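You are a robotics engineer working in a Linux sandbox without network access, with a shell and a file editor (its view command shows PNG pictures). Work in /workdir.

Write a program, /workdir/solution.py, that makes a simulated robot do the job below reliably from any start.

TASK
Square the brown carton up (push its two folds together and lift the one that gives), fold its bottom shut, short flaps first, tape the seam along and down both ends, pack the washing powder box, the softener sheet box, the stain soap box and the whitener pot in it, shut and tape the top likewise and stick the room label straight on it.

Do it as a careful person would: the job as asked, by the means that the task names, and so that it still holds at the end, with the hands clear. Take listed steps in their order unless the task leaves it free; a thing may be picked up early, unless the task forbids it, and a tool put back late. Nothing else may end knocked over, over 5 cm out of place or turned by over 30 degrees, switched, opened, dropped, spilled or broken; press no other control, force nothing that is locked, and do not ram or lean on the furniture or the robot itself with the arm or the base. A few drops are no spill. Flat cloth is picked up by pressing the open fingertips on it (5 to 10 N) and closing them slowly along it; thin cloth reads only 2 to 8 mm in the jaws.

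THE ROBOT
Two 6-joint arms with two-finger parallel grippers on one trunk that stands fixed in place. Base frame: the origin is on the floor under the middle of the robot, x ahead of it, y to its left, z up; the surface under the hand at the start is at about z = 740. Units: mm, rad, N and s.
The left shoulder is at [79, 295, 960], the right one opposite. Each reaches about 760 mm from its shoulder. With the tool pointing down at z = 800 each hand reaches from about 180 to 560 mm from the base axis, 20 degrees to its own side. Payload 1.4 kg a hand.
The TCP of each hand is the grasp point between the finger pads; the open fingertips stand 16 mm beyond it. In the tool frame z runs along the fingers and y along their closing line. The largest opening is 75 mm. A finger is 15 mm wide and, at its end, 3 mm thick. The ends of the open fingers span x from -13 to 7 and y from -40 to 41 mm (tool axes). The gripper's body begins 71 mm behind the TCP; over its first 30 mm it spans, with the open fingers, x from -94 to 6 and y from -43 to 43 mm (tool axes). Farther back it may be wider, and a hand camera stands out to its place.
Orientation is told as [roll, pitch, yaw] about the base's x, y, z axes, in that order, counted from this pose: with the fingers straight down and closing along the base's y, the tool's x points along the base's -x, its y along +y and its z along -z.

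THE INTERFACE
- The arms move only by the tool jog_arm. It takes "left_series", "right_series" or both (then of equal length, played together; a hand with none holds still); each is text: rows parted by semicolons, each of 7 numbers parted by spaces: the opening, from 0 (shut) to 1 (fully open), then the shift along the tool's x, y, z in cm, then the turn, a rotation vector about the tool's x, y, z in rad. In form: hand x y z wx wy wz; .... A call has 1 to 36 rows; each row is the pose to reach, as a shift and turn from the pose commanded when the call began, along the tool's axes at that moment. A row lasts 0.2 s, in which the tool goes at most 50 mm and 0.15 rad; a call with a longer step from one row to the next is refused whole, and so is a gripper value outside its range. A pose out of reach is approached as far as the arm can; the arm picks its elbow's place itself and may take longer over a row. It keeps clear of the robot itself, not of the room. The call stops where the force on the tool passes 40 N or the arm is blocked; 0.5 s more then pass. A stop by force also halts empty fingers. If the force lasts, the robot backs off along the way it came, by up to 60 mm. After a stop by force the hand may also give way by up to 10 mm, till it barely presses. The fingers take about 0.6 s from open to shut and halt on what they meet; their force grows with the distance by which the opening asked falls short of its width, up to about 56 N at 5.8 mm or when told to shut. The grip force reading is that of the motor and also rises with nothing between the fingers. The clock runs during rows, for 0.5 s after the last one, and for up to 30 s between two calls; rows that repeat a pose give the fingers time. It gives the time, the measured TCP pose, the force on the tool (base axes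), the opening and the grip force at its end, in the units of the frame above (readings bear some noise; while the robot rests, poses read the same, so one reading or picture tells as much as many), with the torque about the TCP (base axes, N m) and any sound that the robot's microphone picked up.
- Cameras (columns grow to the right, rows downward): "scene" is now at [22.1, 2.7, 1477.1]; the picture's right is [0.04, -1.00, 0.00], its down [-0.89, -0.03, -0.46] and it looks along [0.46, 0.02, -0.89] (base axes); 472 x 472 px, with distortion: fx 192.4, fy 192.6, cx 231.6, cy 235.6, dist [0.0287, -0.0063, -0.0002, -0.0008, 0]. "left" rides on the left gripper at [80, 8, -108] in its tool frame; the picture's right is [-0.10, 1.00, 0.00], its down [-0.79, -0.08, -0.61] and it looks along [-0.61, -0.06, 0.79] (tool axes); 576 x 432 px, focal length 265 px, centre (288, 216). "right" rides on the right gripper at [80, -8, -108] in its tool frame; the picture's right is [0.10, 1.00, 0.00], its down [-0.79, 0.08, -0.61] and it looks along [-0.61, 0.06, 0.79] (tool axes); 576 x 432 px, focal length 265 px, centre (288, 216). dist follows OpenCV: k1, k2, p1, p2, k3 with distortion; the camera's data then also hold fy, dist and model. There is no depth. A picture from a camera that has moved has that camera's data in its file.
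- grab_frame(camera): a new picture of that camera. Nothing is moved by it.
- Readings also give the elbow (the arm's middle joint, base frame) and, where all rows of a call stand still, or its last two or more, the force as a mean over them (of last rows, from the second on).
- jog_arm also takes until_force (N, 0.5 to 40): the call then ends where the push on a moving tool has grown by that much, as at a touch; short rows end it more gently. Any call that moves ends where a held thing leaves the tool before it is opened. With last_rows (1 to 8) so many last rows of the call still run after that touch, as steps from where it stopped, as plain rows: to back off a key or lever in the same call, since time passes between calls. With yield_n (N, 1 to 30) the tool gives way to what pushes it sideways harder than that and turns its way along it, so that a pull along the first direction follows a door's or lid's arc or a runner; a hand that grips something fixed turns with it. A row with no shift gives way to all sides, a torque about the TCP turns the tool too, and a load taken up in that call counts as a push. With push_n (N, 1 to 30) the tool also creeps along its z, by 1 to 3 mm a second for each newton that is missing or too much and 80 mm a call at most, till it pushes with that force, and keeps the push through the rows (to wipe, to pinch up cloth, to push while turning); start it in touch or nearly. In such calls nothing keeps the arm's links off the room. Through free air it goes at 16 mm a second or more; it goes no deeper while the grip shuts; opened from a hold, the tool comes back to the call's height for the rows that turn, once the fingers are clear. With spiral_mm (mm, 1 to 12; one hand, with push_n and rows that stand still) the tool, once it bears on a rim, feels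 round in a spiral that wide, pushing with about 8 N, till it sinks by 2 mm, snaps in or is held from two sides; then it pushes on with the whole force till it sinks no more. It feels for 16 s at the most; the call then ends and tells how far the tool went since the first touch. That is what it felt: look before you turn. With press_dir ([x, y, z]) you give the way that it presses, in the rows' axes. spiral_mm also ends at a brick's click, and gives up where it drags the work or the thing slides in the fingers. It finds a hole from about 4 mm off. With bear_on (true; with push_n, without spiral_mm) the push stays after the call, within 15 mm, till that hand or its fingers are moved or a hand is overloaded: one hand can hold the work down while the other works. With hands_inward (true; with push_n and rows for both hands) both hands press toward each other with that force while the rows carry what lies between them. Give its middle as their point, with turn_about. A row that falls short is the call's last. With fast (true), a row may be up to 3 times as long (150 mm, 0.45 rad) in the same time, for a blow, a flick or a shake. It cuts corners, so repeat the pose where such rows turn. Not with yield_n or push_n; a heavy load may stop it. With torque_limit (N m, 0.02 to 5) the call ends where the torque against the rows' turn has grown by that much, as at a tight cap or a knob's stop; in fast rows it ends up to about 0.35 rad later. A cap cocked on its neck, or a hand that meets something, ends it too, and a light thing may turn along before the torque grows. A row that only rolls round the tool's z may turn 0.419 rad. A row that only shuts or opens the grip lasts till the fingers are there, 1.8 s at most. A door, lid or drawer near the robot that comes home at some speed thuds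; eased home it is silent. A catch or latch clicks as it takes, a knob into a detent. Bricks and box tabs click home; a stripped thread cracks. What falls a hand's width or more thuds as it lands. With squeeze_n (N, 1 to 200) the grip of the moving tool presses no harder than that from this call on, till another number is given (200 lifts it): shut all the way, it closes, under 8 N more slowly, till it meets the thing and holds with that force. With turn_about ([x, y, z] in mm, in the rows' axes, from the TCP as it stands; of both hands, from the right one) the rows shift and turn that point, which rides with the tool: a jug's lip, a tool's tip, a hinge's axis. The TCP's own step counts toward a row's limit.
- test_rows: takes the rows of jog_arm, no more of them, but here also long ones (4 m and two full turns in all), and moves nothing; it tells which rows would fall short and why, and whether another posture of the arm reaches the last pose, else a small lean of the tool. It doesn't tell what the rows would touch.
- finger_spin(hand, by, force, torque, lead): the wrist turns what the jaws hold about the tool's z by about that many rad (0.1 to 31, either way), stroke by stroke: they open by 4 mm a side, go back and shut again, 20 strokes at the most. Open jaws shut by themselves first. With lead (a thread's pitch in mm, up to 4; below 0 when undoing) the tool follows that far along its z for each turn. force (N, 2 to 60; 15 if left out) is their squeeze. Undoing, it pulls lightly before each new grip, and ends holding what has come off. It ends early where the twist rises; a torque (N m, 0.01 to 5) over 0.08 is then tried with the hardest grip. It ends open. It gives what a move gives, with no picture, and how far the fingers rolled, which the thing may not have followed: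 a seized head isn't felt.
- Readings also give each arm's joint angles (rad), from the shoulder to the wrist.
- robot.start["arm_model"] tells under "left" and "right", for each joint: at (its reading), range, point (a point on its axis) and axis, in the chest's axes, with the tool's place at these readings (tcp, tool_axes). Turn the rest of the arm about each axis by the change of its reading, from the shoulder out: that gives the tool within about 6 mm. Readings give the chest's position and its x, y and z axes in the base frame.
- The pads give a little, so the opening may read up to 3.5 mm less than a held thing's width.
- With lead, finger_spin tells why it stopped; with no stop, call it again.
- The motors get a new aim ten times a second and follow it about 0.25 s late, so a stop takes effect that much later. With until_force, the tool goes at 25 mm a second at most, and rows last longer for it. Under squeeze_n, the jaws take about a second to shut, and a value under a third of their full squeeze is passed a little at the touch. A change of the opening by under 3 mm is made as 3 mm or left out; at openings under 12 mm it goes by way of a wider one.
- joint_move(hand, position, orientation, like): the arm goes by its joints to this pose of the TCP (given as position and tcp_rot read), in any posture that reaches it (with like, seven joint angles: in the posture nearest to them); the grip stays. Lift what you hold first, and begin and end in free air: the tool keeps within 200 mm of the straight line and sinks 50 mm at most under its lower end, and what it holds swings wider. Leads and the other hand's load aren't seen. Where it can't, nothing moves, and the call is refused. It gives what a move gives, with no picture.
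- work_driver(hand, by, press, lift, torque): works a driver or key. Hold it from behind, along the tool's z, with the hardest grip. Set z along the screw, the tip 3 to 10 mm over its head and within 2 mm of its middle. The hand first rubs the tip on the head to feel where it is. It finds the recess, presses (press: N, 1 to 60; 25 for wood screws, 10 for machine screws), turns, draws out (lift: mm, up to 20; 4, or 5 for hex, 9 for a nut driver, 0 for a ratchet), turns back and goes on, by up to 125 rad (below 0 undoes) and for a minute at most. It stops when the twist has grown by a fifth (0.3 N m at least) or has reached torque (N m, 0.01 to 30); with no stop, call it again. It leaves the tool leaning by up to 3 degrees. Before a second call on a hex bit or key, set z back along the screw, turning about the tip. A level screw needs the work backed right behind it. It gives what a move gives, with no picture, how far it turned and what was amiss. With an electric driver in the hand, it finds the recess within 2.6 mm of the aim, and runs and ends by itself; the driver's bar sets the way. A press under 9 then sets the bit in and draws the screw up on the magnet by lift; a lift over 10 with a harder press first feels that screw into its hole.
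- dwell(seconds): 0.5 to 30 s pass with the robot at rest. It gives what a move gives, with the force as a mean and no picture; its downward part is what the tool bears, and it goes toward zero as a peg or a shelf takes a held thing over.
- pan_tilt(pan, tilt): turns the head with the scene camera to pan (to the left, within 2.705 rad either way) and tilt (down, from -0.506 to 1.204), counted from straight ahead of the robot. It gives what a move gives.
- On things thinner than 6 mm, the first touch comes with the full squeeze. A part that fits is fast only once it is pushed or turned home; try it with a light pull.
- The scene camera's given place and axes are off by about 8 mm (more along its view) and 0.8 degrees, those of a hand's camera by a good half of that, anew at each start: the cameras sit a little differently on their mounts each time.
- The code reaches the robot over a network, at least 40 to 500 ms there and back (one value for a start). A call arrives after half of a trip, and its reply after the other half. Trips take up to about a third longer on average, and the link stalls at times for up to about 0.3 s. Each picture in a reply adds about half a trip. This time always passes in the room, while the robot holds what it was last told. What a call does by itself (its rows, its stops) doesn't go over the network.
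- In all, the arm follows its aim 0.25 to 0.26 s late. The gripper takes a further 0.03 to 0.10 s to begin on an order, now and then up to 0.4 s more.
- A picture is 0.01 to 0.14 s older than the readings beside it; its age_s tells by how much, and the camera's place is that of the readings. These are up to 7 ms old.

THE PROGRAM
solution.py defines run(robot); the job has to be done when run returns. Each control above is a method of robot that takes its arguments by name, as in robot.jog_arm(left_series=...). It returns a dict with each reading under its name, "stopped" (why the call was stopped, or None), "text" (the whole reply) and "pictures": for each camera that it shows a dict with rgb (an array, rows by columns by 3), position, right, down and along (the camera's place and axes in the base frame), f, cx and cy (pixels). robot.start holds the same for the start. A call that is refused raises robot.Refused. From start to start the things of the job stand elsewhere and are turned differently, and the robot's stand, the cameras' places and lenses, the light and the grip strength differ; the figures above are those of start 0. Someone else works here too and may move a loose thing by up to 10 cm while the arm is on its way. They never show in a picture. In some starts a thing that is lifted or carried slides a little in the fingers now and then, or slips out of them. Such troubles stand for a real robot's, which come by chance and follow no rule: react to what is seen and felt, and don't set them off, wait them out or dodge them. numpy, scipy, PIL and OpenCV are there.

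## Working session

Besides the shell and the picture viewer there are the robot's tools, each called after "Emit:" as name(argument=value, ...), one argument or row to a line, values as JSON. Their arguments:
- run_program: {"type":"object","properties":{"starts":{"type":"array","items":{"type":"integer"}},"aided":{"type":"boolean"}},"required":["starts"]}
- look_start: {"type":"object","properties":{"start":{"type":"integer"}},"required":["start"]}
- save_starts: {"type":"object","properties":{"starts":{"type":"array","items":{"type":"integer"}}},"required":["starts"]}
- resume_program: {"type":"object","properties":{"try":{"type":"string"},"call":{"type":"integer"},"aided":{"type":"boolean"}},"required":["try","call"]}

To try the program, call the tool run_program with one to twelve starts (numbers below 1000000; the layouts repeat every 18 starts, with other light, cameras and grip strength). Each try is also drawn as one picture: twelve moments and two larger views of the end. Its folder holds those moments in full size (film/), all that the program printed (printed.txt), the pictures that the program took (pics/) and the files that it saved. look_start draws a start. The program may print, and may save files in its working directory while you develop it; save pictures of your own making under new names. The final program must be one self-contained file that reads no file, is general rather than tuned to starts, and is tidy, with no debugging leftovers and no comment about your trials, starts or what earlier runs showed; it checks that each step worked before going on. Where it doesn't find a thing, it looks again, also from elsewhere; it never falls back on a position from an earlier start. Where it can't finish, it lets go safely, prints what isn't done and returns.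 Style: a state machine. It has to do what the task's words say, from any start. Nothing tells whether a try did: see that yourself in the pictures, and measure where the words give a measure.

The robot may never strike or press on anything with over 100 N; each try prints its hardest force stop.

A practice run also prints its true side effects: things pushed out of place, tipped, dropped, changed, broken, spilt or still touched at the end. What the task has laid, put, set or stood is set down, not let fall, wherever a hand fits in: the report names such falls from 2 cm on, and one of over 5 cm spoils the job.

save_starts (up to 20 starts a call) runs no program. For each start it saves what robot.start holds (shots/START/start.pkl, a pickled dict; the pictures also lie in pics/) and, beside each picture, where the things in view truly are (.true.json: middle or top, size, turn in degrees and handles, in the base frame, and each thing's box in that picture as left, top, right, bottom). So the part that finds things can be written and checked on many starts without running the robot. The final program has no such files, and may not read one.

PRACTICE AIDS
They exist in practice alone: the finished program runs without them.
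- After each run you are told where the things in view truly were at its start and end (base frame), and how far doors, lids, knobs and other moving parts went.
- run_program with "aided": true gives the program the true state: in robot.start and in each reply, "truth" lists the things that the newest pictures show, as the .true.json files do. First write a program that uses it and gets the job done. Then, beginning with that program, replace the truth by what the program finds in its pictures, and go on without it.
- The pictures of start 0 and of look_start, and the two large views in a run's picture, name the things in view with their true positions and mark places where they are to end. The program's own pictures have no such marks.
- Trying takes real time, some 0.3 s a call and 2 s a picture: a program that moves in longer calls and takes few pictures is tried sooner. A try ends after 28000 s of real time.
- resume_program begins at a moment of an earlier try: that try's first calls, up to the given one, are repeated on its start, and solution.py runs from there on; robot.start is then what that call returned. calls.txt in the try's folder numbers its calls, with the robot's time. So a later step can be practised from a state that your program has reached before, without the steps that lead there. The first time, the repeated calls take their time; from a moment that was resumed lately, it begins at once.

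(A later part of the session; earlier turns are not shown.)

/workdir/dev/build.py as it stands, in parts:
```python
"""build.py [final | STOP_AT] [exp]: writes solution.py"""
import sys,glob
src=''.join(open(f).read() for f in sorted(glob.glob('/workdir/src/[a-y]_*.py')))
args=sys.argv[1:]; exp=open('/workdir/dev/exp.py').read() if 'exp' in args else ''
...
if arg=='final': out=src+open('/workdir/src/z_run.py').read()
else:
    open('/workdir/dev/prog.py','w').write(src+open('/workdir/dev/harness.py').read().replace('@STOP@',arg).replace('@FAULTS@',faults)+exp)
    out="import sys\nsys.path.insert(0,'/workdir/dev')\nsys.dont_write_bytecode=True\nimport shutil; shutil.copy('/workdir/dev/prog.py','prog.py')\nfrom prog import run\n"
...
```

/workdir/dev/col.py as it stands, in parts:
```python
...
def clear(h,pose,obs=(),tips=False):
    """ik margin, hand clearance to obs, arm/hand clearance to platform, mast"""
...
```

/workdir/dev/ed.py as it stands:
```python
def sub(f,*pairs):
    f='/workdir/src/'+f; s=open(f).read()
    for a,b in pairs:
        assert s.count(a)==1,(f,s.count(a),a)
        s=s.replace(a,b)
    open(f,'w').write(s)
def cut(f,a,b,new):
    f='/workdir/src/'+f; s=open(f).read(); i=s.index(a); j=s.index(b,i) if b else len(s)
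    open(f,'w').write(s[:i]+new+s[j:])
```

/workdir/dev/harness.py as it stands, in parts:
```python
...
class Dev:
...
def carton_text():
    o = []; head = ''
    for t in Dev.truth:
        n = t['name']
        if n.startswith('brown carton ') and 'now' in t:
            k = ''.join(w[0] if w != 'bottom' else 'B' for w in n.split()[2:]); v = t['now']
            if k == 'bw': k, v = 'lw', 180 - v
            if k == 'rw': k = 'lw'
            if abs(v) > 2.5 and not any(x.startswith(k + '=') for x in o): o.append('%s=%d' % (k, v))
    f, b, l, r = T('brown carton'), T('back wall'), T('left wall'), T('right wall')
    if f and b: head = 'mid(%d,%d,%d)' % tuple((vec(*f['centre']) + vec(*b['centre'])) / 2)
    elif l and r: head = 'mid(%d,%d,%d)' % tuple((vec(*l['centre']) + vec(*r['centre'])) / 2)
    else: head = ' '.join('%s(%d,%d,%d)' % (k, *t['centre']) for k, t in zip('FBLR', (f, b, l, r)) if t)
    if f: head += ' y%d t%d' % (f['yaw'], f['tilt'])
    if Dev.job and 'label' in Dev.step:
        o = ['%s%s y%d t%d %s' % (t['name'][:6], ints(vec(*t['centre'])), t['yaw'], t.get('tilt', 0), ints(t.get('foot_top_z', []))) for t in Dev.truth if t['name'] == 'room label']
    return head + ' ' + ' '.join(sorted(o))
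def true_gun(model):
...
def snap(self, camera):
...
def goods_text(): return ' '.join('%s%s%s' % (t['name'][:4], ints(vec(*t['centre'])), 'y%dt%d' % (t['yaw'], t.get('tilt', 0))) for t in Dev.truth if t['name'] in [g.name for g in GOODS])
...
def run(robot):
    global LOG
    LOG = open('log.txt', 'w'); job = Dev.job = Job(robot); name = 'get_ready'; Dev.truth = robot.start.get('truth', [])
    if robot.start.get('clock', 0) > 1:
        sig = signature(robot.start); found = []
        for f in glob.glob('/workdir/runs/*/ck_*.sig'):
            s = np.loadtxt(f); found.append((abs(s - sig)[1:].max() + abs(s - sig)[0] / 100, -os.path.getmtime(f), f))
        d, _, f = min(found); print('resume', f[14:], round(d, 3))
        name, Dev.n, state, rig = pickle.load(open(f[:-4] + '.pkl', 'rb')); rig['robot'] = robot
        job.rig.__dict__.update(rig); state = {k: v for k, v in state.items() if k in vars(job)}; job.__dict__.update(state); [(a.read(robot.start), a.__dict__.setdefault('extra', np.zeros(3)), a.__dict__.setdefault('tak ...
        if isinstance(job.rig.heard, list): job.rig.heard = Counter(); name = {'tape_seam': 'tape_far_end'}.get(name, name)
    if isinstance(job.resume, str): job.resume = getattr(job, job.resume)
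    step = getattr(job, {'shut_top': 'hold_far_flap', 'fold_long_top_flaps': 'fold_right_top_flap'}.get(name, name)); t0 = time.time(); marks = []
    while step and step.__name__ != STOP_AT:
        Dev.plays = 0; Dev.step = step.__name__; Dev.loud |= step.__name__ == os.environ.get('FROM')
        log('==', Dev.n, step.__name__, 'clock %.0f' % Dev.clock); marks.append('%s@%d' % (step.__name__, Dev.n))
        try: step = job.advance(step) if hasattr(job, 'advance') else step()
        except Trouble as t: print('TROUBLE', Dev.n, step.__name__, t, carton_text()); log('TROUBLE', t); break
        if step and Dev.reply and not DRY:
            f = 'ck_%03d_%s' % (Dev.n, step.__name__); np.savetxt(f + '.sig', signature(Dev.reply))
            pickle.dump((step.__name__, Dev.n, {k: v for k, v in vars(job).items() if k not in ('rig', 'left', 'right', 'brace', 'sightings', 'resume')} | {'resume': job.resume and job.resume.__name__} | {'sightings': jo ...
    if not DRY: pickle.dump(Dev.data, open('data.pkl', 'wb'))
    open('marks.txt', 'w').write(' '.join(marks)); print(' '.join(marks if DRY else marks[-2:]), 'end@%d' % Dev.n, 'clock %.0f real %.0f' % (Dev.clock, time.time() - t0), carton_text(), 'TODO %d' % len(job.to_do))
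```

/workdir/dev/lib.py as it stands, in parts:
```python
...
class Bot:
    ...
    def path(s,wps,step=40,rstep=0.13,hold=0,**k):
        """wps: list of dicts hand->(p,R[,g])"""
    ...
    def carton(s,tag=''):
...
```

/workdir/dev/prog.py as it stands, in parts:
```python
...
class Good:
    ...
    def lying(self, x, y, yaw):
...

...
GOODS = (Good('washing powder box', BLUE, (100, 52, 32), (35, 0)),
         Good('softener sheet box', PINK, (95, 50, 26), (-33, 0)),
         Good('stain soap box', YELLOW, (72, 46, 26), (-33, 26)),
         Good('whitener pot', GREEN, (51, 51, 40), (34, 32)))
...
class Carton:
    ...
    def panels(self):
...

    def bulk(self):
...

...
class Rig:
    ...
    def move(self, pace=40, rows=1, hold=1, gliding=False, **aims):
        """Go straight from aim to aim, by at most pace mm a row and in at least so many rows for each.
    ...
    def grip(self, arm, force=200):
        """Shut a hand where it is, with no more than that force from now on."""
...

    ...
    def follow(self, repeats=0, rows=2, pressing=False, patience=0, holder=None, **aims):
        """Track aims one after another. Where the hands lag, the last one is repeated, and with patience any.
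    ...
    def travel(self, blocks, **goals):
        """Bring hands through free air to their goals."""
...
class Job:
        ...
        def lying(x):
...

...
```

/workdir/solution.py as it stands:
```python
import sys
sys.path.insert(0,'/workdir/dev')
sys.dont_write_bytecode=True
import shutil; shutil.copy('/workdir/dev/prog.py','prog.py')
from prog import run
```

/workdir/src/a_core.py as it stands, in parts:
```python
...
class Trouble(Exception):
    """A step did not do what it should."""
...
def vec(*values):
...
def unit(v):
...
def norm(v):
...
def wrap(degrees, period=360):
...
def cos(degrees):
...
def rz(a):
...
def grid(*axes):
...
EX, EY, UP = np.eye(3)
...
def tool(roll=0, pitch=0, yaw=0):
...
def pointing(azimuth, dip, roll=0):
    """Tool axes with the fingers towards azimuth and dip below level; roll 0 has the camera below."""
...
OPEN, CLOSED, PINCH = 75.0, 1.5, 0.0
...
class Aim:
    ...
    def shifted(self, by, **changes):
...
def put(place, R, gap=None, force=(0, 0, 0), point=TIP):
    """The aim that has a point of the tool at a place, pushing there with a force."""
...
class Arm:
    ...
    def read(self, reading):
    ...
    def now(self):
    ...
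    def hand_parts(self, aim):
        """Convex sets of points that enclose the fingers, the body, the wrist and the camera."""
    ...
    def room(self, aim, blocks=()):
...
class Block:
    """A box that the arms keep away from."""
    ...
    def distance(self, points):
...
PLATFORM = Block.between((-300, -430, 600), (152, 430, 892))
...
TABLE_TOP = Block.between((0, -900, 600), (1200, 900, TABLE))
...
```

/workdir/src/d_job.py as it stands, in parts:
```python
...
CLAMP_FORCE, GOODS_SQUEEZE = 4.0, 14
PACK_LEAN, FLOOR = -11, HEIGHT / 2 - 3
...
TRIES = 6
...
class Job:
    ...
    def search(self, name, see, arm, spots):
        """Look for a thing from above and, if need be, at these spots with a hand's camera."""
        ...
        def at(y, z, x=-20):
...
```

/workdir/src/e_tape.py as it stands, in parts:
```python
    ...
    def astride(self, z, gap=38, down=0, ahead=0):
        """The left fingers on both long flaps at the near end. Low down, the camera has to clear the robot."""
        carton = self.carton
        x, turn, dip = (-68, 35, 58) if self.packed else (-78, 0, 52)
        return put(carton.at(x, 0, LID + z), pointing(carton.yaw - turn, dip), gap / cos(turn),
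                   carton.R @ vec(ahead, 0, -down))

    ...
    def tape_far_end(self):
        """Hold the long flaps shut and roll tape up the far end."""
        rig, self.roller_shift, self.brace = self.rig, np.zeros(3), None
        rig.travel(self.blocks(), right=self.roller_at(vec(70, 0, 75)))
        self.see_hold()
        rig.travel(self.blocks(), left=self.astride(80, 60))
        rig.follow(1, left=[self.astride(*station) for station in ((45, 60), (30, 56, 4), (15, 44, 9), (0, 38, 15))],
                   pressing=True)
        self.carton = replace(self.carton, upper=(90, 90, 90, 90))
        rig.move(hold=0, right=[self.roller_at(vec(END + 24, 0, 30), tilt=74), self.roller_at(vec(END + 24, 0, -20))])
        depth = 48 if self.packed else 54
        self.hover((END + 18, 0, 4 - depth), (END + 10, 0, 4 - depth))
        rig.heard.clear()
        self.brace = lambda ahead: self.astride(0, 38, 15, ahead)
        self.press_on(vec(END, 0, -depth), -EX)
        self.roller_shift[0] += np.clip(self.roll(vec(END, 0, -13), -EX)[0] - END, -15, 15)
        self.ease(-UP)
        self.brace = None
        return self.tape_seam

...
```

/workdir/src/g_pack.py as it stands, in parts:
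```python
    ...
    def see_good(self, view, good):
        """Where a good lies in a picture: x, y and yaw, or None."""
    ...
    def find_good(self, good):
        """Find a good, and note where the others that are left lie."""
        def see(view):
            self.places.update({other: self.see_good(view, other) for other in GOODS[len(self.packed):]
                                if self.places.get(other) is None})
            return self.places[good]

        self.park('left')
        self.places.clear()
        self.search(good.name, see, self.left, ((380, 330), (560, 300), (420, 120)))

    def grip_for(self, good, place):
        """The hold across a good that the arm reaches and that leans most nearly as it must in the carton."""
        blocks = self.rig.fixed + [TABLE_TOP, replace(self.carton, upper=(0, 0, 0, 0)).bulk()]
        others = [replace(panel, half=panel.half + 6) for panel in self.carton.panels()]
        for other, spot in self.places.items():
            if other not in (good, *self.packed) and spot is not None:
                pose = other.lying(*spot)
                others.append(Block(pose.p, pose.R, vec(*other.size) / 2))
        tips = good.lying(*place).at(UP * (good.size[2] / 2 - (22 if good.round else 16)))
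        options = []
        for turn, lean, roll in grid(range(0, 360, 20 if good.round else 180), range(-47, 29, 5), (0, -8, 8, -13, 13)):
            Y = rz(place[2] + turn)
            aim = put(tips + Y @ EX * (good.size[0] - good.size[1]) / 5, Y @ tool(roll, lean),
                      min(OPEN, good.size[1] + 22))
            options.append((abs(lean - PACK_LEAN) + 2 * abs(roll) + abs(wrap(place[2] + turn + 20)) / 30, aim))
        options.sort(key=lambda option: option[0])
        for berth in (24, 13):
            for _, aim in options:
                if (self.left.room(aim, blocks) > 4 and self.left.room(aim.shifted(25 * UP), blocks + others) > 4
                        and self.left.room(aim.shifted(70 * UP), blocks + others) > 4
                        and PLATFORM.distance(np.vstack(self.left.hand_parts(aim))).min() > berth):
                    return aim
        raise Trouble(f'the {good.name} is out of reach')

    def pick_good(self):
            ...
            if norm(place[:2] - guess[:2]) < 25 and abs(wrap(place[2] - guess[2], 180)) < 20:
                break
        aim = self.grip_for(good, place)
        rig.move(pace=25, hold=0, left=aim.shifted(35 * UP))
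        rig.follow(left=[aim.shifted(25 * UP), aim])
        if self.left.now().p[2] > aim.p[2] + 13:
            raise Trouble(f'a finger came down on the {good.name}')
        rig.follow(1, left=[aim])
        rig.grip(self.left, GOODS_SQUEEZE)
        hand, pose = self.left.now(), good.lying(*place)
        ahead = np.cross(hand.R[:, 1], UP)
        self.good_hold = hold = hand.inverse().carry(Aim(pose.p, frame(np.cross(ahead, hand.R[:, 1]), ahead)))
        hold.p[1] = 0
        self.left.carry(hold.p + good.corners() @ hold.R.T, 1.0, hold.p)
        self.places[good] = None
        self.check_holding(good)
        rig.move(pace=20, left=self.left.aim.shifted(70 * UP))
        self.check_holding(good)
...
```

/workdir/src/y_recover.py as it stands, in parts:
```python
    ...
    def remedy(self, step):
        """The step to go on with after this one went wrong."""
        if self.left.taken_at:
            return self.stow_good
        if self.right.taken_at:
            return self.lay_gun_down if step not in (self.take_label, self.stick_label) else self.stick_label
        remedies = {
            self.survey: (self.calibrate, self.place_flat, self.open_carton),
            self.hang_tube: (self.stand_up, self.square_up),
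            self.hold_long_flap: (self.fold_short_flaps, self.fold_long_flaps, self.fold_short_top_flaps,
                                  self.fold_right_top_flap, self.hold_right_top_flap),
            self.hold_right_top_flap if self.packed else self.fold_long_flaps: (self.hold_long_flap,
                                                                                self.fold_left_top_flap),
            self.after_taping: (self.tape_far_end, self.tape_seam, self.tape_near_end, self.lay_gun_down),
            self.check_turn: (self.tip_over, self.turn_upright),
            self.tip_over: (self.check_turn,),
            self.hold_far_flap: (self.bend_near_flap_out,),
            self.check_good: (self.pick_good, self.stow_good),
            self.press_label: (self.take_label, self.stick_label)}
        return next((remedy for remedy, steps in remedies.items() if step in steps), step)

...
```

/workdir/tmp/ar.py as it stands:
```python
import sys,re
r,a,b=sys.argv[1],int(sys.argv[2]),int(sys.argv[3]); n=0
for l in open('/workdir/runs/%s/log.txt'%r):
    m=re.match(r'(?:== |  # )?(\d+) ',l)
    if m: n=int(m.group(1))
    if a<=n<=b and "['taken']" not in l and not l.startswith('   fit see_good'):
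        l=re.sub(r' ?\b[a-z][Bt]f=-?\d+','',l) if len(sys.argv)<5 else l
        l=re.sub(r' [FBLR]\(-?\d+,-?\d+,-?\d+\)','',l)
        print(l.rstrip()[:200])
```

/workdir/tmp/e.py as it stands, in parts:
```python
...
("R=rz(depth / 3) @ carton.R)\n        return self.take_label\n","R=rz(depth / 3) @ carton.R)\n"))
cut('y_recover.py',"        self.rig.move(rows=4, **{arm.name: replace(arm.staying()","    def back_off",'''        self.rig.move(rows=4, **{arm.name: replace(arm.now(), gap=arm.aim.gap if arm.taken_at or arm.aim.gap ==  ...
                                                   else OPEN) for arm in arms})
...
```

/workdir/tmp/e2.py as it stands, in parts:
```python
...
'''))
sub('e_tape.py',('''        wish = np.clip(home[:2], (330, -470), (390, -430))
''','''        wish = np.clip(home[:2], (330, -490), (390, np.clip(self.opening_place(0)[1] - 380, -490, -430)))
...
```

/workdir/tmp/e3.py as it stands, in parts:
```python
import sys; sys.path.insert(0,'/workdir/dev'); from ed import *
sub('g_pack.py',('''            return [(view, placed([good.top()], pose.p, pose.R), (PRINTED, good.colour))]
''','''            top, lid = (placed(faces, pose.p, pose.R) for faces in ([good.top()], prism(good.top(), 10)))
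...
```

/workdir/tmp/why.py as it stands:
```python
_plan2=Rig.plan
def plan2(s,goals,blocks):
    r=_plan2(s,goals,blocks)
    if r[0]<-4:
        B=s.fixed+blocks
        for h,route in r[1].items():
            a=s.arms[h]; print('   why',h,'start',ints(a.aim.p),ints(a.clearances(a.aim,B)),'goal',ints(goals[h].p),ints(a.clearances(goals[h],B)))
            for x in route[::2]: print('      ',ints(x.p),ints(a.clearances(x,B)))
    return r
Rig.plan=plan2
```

```bash
cd /workdir; python - <<'E'
import sys; sys.path.insert(0,'dev')
from ed import sub,cut
s=open('dev/harness.py').read()
s=s.replace("    return head + ' ' + ' '.join(sorted(o))","    if Dev.job and Dev.step in ('pick_good', 'shift_good'): return goods_text()\n    return head + ' ' + ' '.join(sorted(o))")
open('dev/harness.py','w').write(s)
cut('g_pack.py','    def grip_for(self, good, place):','        rig.grip(self.left, GOODS_SQUEEZE)','''    def goods_but(self, good):
        """Blocks for the other goods that have been seen lying about."""
        poses = {other: other.lying(*place) for other, place in self.places.items()
                 if other not in (good, *self.packed) and place is not None}
        return [Block(pose.p, pose.R, vec(*other.size) / 2) for other, pose in poses.items()]

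    def grip_for(self, good):
        """The hold across a good that the arm reaches and that leans most nearly as it must in the carton, or None."""
        blocks, place = self.rig.fixed + [TABLE_TOP, replace(self.carton, upper=(0, 0, 0, 0)).bulk()], self.places[good]
        others = [replace(panel, half=panel.half + 6) for panel in self.carton.panels()] + self.goods_but(good)
        tips = good.lying(*place).at(UP * (good.size[2] / 2 - (22 if good.round else 16)))
        options = []
        for turn, lean, roll in grid(range(0, 360, 20 if good.round else 180), range(-47, 29, 5), (0, -8, 8, -13, 13)):
            Y = rz(place[2] + turn)
            aim = put(tips + Y @ EX * (good.size[0] - good.size[1]) / 5, Y @ tool(roll, lean),
                      min(OPEN, good.size[1] + 22))
            options.append((abs(lean - PACK_LEAN) + 2 * abs(roll) + abs(wrap(place[2] + turn + 20)) / 30, aim))
        options.sort(key=lambda option: option[0])
        for berth in (24, 13):
            for _, aim in options:
                if (self.left.room(aim, blocks) > 4 and self.left.room(aim.shifted(25 * UP), blocks + others) > 4
                        and self.left.room(aim.shifted(70 * UP), blocks + others) > 4
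                        and PLATFORM.distance(np.vstack(self.left.hand_parts(aim))).min() > berth):
                    return aim
        return None

    def shift_good(self):
        """Slide a good that the fingers cannot get round into the clear, under a fingertip."""
        rig, good = self.rig, GOODS[len(self.packed)]
        self.tries['shift_good'] += 1
        if self.tries['shift_good'] > TRIES:
            raise Trouble(f'the {good.name} is out of reach')
        pose, others = good.lying(*self.places[good]), self.goods_but(good)
        rim = pose.p + (good.rim(0) - 10 * UP) @ pose.R.T

        def gap(by):
            return min([35] + [other.distance(rim + by).min() for other in others])

        def cost(by):
            return 0.3 * norm((pose.p + by)[:2] - self.goods_middle) - gap(by) - min(8, gap(by / 3), gap(by / 1.5))

        by = min((rz(way) @ EX * far for way, far in grid(range(0, 360, 30), (30, 50))), key=cost)
        top, blocks = pose.at(good.size[2] / 2 * UP) - 6 * unit(by), rig.fixed + self.carton.panels() + others
        R = max((tool(0, lean, yaw) for lean, yaw in grid((-15, 5, -35, 25), (0, 35, -35, 70))),
                key=lambda R: min(20, *(self.left.room(put(top + 25 * UP + by * t, R, CLOSED), blocks) for t in (0, 1))))
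        rig.travel(self.blocks(), left=put(top + 80 * UP, R, CLOSED))
        rig.follow(1, left=[put(top + 40 * UP, R, CLOSED), put(top + 15 * UP, R, CLOSED)])
        rig.follow(1, pressing=True, left=[put(top + by * t, R, CLOSED, 2.5 * (t > 0) * unit(by) - 5 * UP)
                                           for t in np.linspace(0, 1, 5)])
        rig.move(rows=2, hold=0, left=[self.left.now().shifted(rise * UP, gap=CLOSED) for rise in (5, 90)])
        self.places.clear()
        return self.pick_good

    def look_at_good(self, good, aim):
        """See a good from above its hold; tells whether it lies about where it was thought to."""
        rig, guess, aside = self.rig, self.places[good], (0, 25, -25)[self.tries['pick_good'] % 3]
        looks = [aim.shifted(rise * UP + aim.R @ vec(back, aside, -25), gap=OPEN)
                 for rise, back in ((70, 22), (85, 10), (100, 0))]
        rig.travel(self.blocks(), left=max(looks, key=lambda look: min(20, self.left.room(look, rig.fixed))))
        place = self.places[good] = self.see_good(rig.snap('left'), good)
        if place is None:
            raise Trouble(f'the {good.name} is not where it was')
        return norm(place[:2] - guess[:2]) < 25 and (good.round or abs(wrap(place[2] - guess[2], 180)) < 20)

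    def pick_good(self):
        """Take the next good from where it lies."""
        rig, good = self.rig, GOODS[len(self.packed)]
        if self.places.get(good) is None:
            self.find_good(good)
        looks, sure = 0, False
        while (aim := self.grip_for(good)) and not sure and looks < 3:
            looks, sure = looks + 1, self.look_at_good(good, aim)
        if aim is None:
            return self.shift_good
        rig.move(pace=25, hold=0, left=aim.shifted(35 * UP))
        for way, repeats in (([aim.shifted(25 * UP), aim], 0), ([aim], 1)):
            rig.follow(repeats, left=way)
            if self.left.now().p[2] > aim.p[2] + 8:
                raise Trouble(f'a finger came down on the {good.name}')
''')
sub('g_pack.py',("hand, pose = self.left.now(), good.lying(*place)","hand, pose = self.left.now(), good.lying(*self.places[good])"),
("""        self.search(good.name, see, self.left, ((380, 330), (560, 300), (420, 120)))
""","""        self.search(good.name, see, self.left, ((380, 330), (560, 300), (420, 120)))
        if self.goods_middle is None:
            self.goods_middle = np.mean([place[:2] for place in self.places.values() if place is not None], axis=0)
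"""))
sub('y_recover.py',("(self.pick_good, self.stow_good)","(self.shift_good, self.pick_good, self.stow_good)"))
sub('e_tape.py',("pointing(carton.yaw - turn, dip), gap / cos(turn),\n                   carton.R @ vec(ahead, 0, -down))","pointing(carton.yaw - turn, dip), min(OPEN, gap / cos(turn)),\n                   carton.R @ vec(ahead, 0, -down))"),
("""        rig.travel(self.blocks(), left=self.astride(80, 60))
        rig.follow(1, left=[self.astride(*station) for station in ((45, 60), (30, 56, 4), (15, 44, 9), (0, 38, 15))],
                   pressing=True)
""","""        rig.travel(self.blocks(), left=self.astride(80, 72))
        stations = (55, 72), (42, 72), (28, 66, 4), (15, 48, 9), (0, 38, 15)
        rig.follow(1, pressing=True, left=[self.astride(*station).shifted(-2 * EY) for station in stations])
        if self.left.now().p[2] > self.astride(5).p[2]:
            raise Trouble('the long flaps do not shut')
"""))
E
grep -n "self.places" src/d_job.py; grep -n "def __init__" -A22 src/d_job.py; grep -n "def shifted" -A4 src/a_core.py; grep -n "def now" -A6 src/a_core.py; grep -rn "grip_for" tmp/*.py dev/dry2.py dev/stubs.py
```

```text
56:        self.places = {}
38:    def __init__(self, robot):
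39-        self.rig = Rig(robot)
40-        self.left, self.right = self.rig.left, self.rig.right
41-        self.flat = None
42-        self.sightings = []
43-        self.carton = None
44-        self.marked, self.busy = False, np.zeros((0, 2))
45-        self.spot = vec(400, -35, TABLE)
46-        self.pinched_at = 20
47-        self.label = None
48-        self.gun_home = None
49-        self.gun_rest = None
50-        self.hold = None
51-        self.roller_shift, self.give = np.zeros(3), np.zeros(3)
52-        self.brace = None
53-        self.laid = None
54-        self.packed = []
55-        self.good_hold = None
56-        self.places = {}
57-        self.tries = Counter()
58-        self.resume = None
59-        self.to_do = list(PARTS)
60-
169:    def shifted(self, by, **changes):
170-        return replace(self, p=self.p + by, **changes)
171-
172-    def slack(self, **changes):
173-        return replace(self, load=np.zeros(6), **changes)
225:    def now(self):
226-        _, _, p, R = chain(self.side, self.q + self.offset - PLAY * self.way)
227-        return Aim(p, R, self.width)
228-
229-    def staying(self):
230-        """The aim that keeps the hand where it is, bearing down as it does but pushing no other way."""
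231-        return put(self.now().at(TIP), self.aim.R, self.aim.gap, self.aim.load[2] * UP)
tmp/prog_old.py:2024:    def grip_for(self, good, place):
tmp/prog_old.py:2055:            aim = self.grip_for(good, guess)
tmp/prog_old.py:2064:        aim = self.grip_for(good, place)
tmp/reach.py:20:                a=job.grip_for(g,job.places[g]); lean=np.degrees(np.arcsin((a.R[:,0]@UP)))
```

```bash
cd /workdir; python - <<'E'
import sys; sys.path.insert(0,'dev')
from ed import sub,cut
sub('e_tape.py',("self.astride(*station).shifted(-2 * EY) for","self.astride(*station) for"))
sub('d_job.py',("        self.places = {}\n","        self.places, self.goods_middle = {}, None\n"))
s=open('tmp/reach.py').read().replace("job.grip_for(g,job.places[g])","job.grip_for(g)"); open('tmp/reach.py','w').write(s)
s=open('dev/harness.py').read()
s=s.replace("    if isinstance(job.resume, str)","    if job.goods_middle is None and job.packed: job.goods_middle = vec(545, 275)\n    if isinstance(job.resume, str)")
open('dev/harness.py','w').write(s)
E
python dev/build.py hold_far_flap; awk 'length>120{print FILENAME": "FNR}' src/*.py
```

```text
src/g_pack.py: 95
```

Emit:
resume_program(
  try="143_start82",
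  call=392,
  aided=true,
)

```text
start 82: the program ran to its end; ended at 991 s after 68 calls; force stops 0; side effects: none; picture: runs/145_start82/film.png
truly, at the start (base frame, mm): brown carton middle [440.0, -88.0, 742.0], turned -70.0 degrees; washing powder box middle [458.0, 327.0, 760.0], turned -125.0 degrees; brown carton inside top [401.0, -102.0, 818.0], turned -70.0 degrees; softener sheet box middle [528.0, 278.0, 757.0], turned -125.0 degrees; stain soap box middle [627.0, 260.0, 757.0], turned -125.0 degrees; whitener pot middle [577.0, 190.0, 764.0], turned -125.0 degrees; room label middle [722.0, -501.0, 815.0], turned -92.0 degrees; brown carton left bottom flap middle [351.0, -84.0, 748.0], turned to 0.0 degrees (shut 90.0, open 0.0); brown carton front bottom flap middle [359.0, -118.0, 742.0], turned to 0.0 degrees (shut 90.0, open 0.0); brown carton back bottom flap middle [412.0, -258.0, 751.0], turned to 0.0 degrees (shut 90.0, open 0.0); brown carton left wall middle [428.0, -55.0, 748.0], turned to 2.0 degrees (shut 90.0, open 0.0); brown carton back wall middle [493.0, -228.0, 751.0], turned to 178.0 degrees (shut 90.0, open 0.0); brown carton left top flap middle [505.0, -26.0, 748.0], turned to 0.0 degrees (shut 90.0, open 0.0); brown carton front top flap middle [521.0, -57.0, 742.0], turned to 0.0 degrees (shut 90.0, open 0.0); brown carton back top flap middle [574.0, -198.0, 751.0], turned to 0.0 degrees (shut 90.0, open 0.0); goods tray middle [530.0, 276.0, 746.0], turned -125.0 degrees
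truly, at the end (base frame, mm): brown carton middle [430.0, 53.0, 790.0], turned -20.0 degrees; washing powder box middle [404.0, 19.0, 762.0], turned 161.0 degrees; brown carton inside top [403.0, -19.0, 748.0], turned -20.0 degrees; softener sheet box middle [385.0, -45.0, 759.0], turned 160.0 degrees; stain soap box middle [380.0, -44.0, 785.0], turned -112.0 degrees; whitener pot middle [405.0, 19.0, 798.0], turned -117.0 degrees; room label middle [722.0, -501.0, 815.0], turned -92.0 degrees; brown carton left top flap middle [271.0, 28.0, 855.0], turned to -57.4 degrees (shut 90.0, open 0.0); brown carton front top flap middle [430.0, 53.0, 876.0], turned to -0.1 degrees (shut 90.0, open 0.0); brown carton back top flap middle [383.0, -93.0, 876.0], turned to 1.0 degrees (shut 90.0, open 0.0); red tape gun middle [377.0, -479.0, 769.0], turned 45.0 degrees; brown carton left wall middle [301.0, 18.0, 790.0], turned to 87.4 degrees (shut 90.0, open 0.0); brown carton right top flap middle [513.0, -60.0, 872.0], turned to -2.9 degrees (shut 90.0, open 0.0); brown carton back wall middle [383.0, -93.0, 790.0], turned to 92.6 degrees (shut 90.0, open 0.0); brown carton left bottom flap middle [338.0, 7.0, 746.0], turned to 89.9 degrees (shut 90.0, open 0.0); brown carton front bottom flap middle [417.0, 17.0, 742.0], turned to 90.2 degrees (shut 90.0, open 0.0)
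truly, parts that move: brown carton left bottom flap turns from 90 (shut) to 0 (open) degrees: 0 at the start, 0 to 89.9 on the way, 89.9 at the end; brown carton front bottom flap turns from 90 (shut) to 0 (open) degrees: 0 at the start, 0 to 90.2 on the way, 90.2 at the end; brown carton back bottom flap turns from 90 (shut) to 0 (open) degrees: 0 at the start, 0 to 90.2 on the way, 90.2 at the end; brown carton left wall turns from 90 (shut) to 0 (open) degrees: 2 at the start, 2 to 87.4 on the way, 87.4 at the end; brown carton back wall turns from 90 (shut) to 0 (open) degrees: 178 at the start, 92.6 to 178 on the way, 92.6 at the end; brown carton left top flap turns from 90 (shut) to 0 (open) degrees: 0 at the start, -57.4 to 0 on the way, -57.4 at the end; brown carton front top flap turns from 90 (shut) to 0 (open) degrees: 0 at the start, -0.1 to 0.2 on the way, -0.1 at the end; brown carton back top flap turns from 90 (shut) to 0 (open) degrees: 0 at the start, 0 to 1 on the way, 1 at the end
resume 143_start82/ck_392_pick_good.sig 0.011
pick_good: a finger came down on the stain soap box
stow_good@448 check_good@457 end@460 clock 989 real 162 mid(406,-20,790) y-20 t90 fBf=90 lBf=89 ltf=-57 lw=87 rtf=-2 TODO 3
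```

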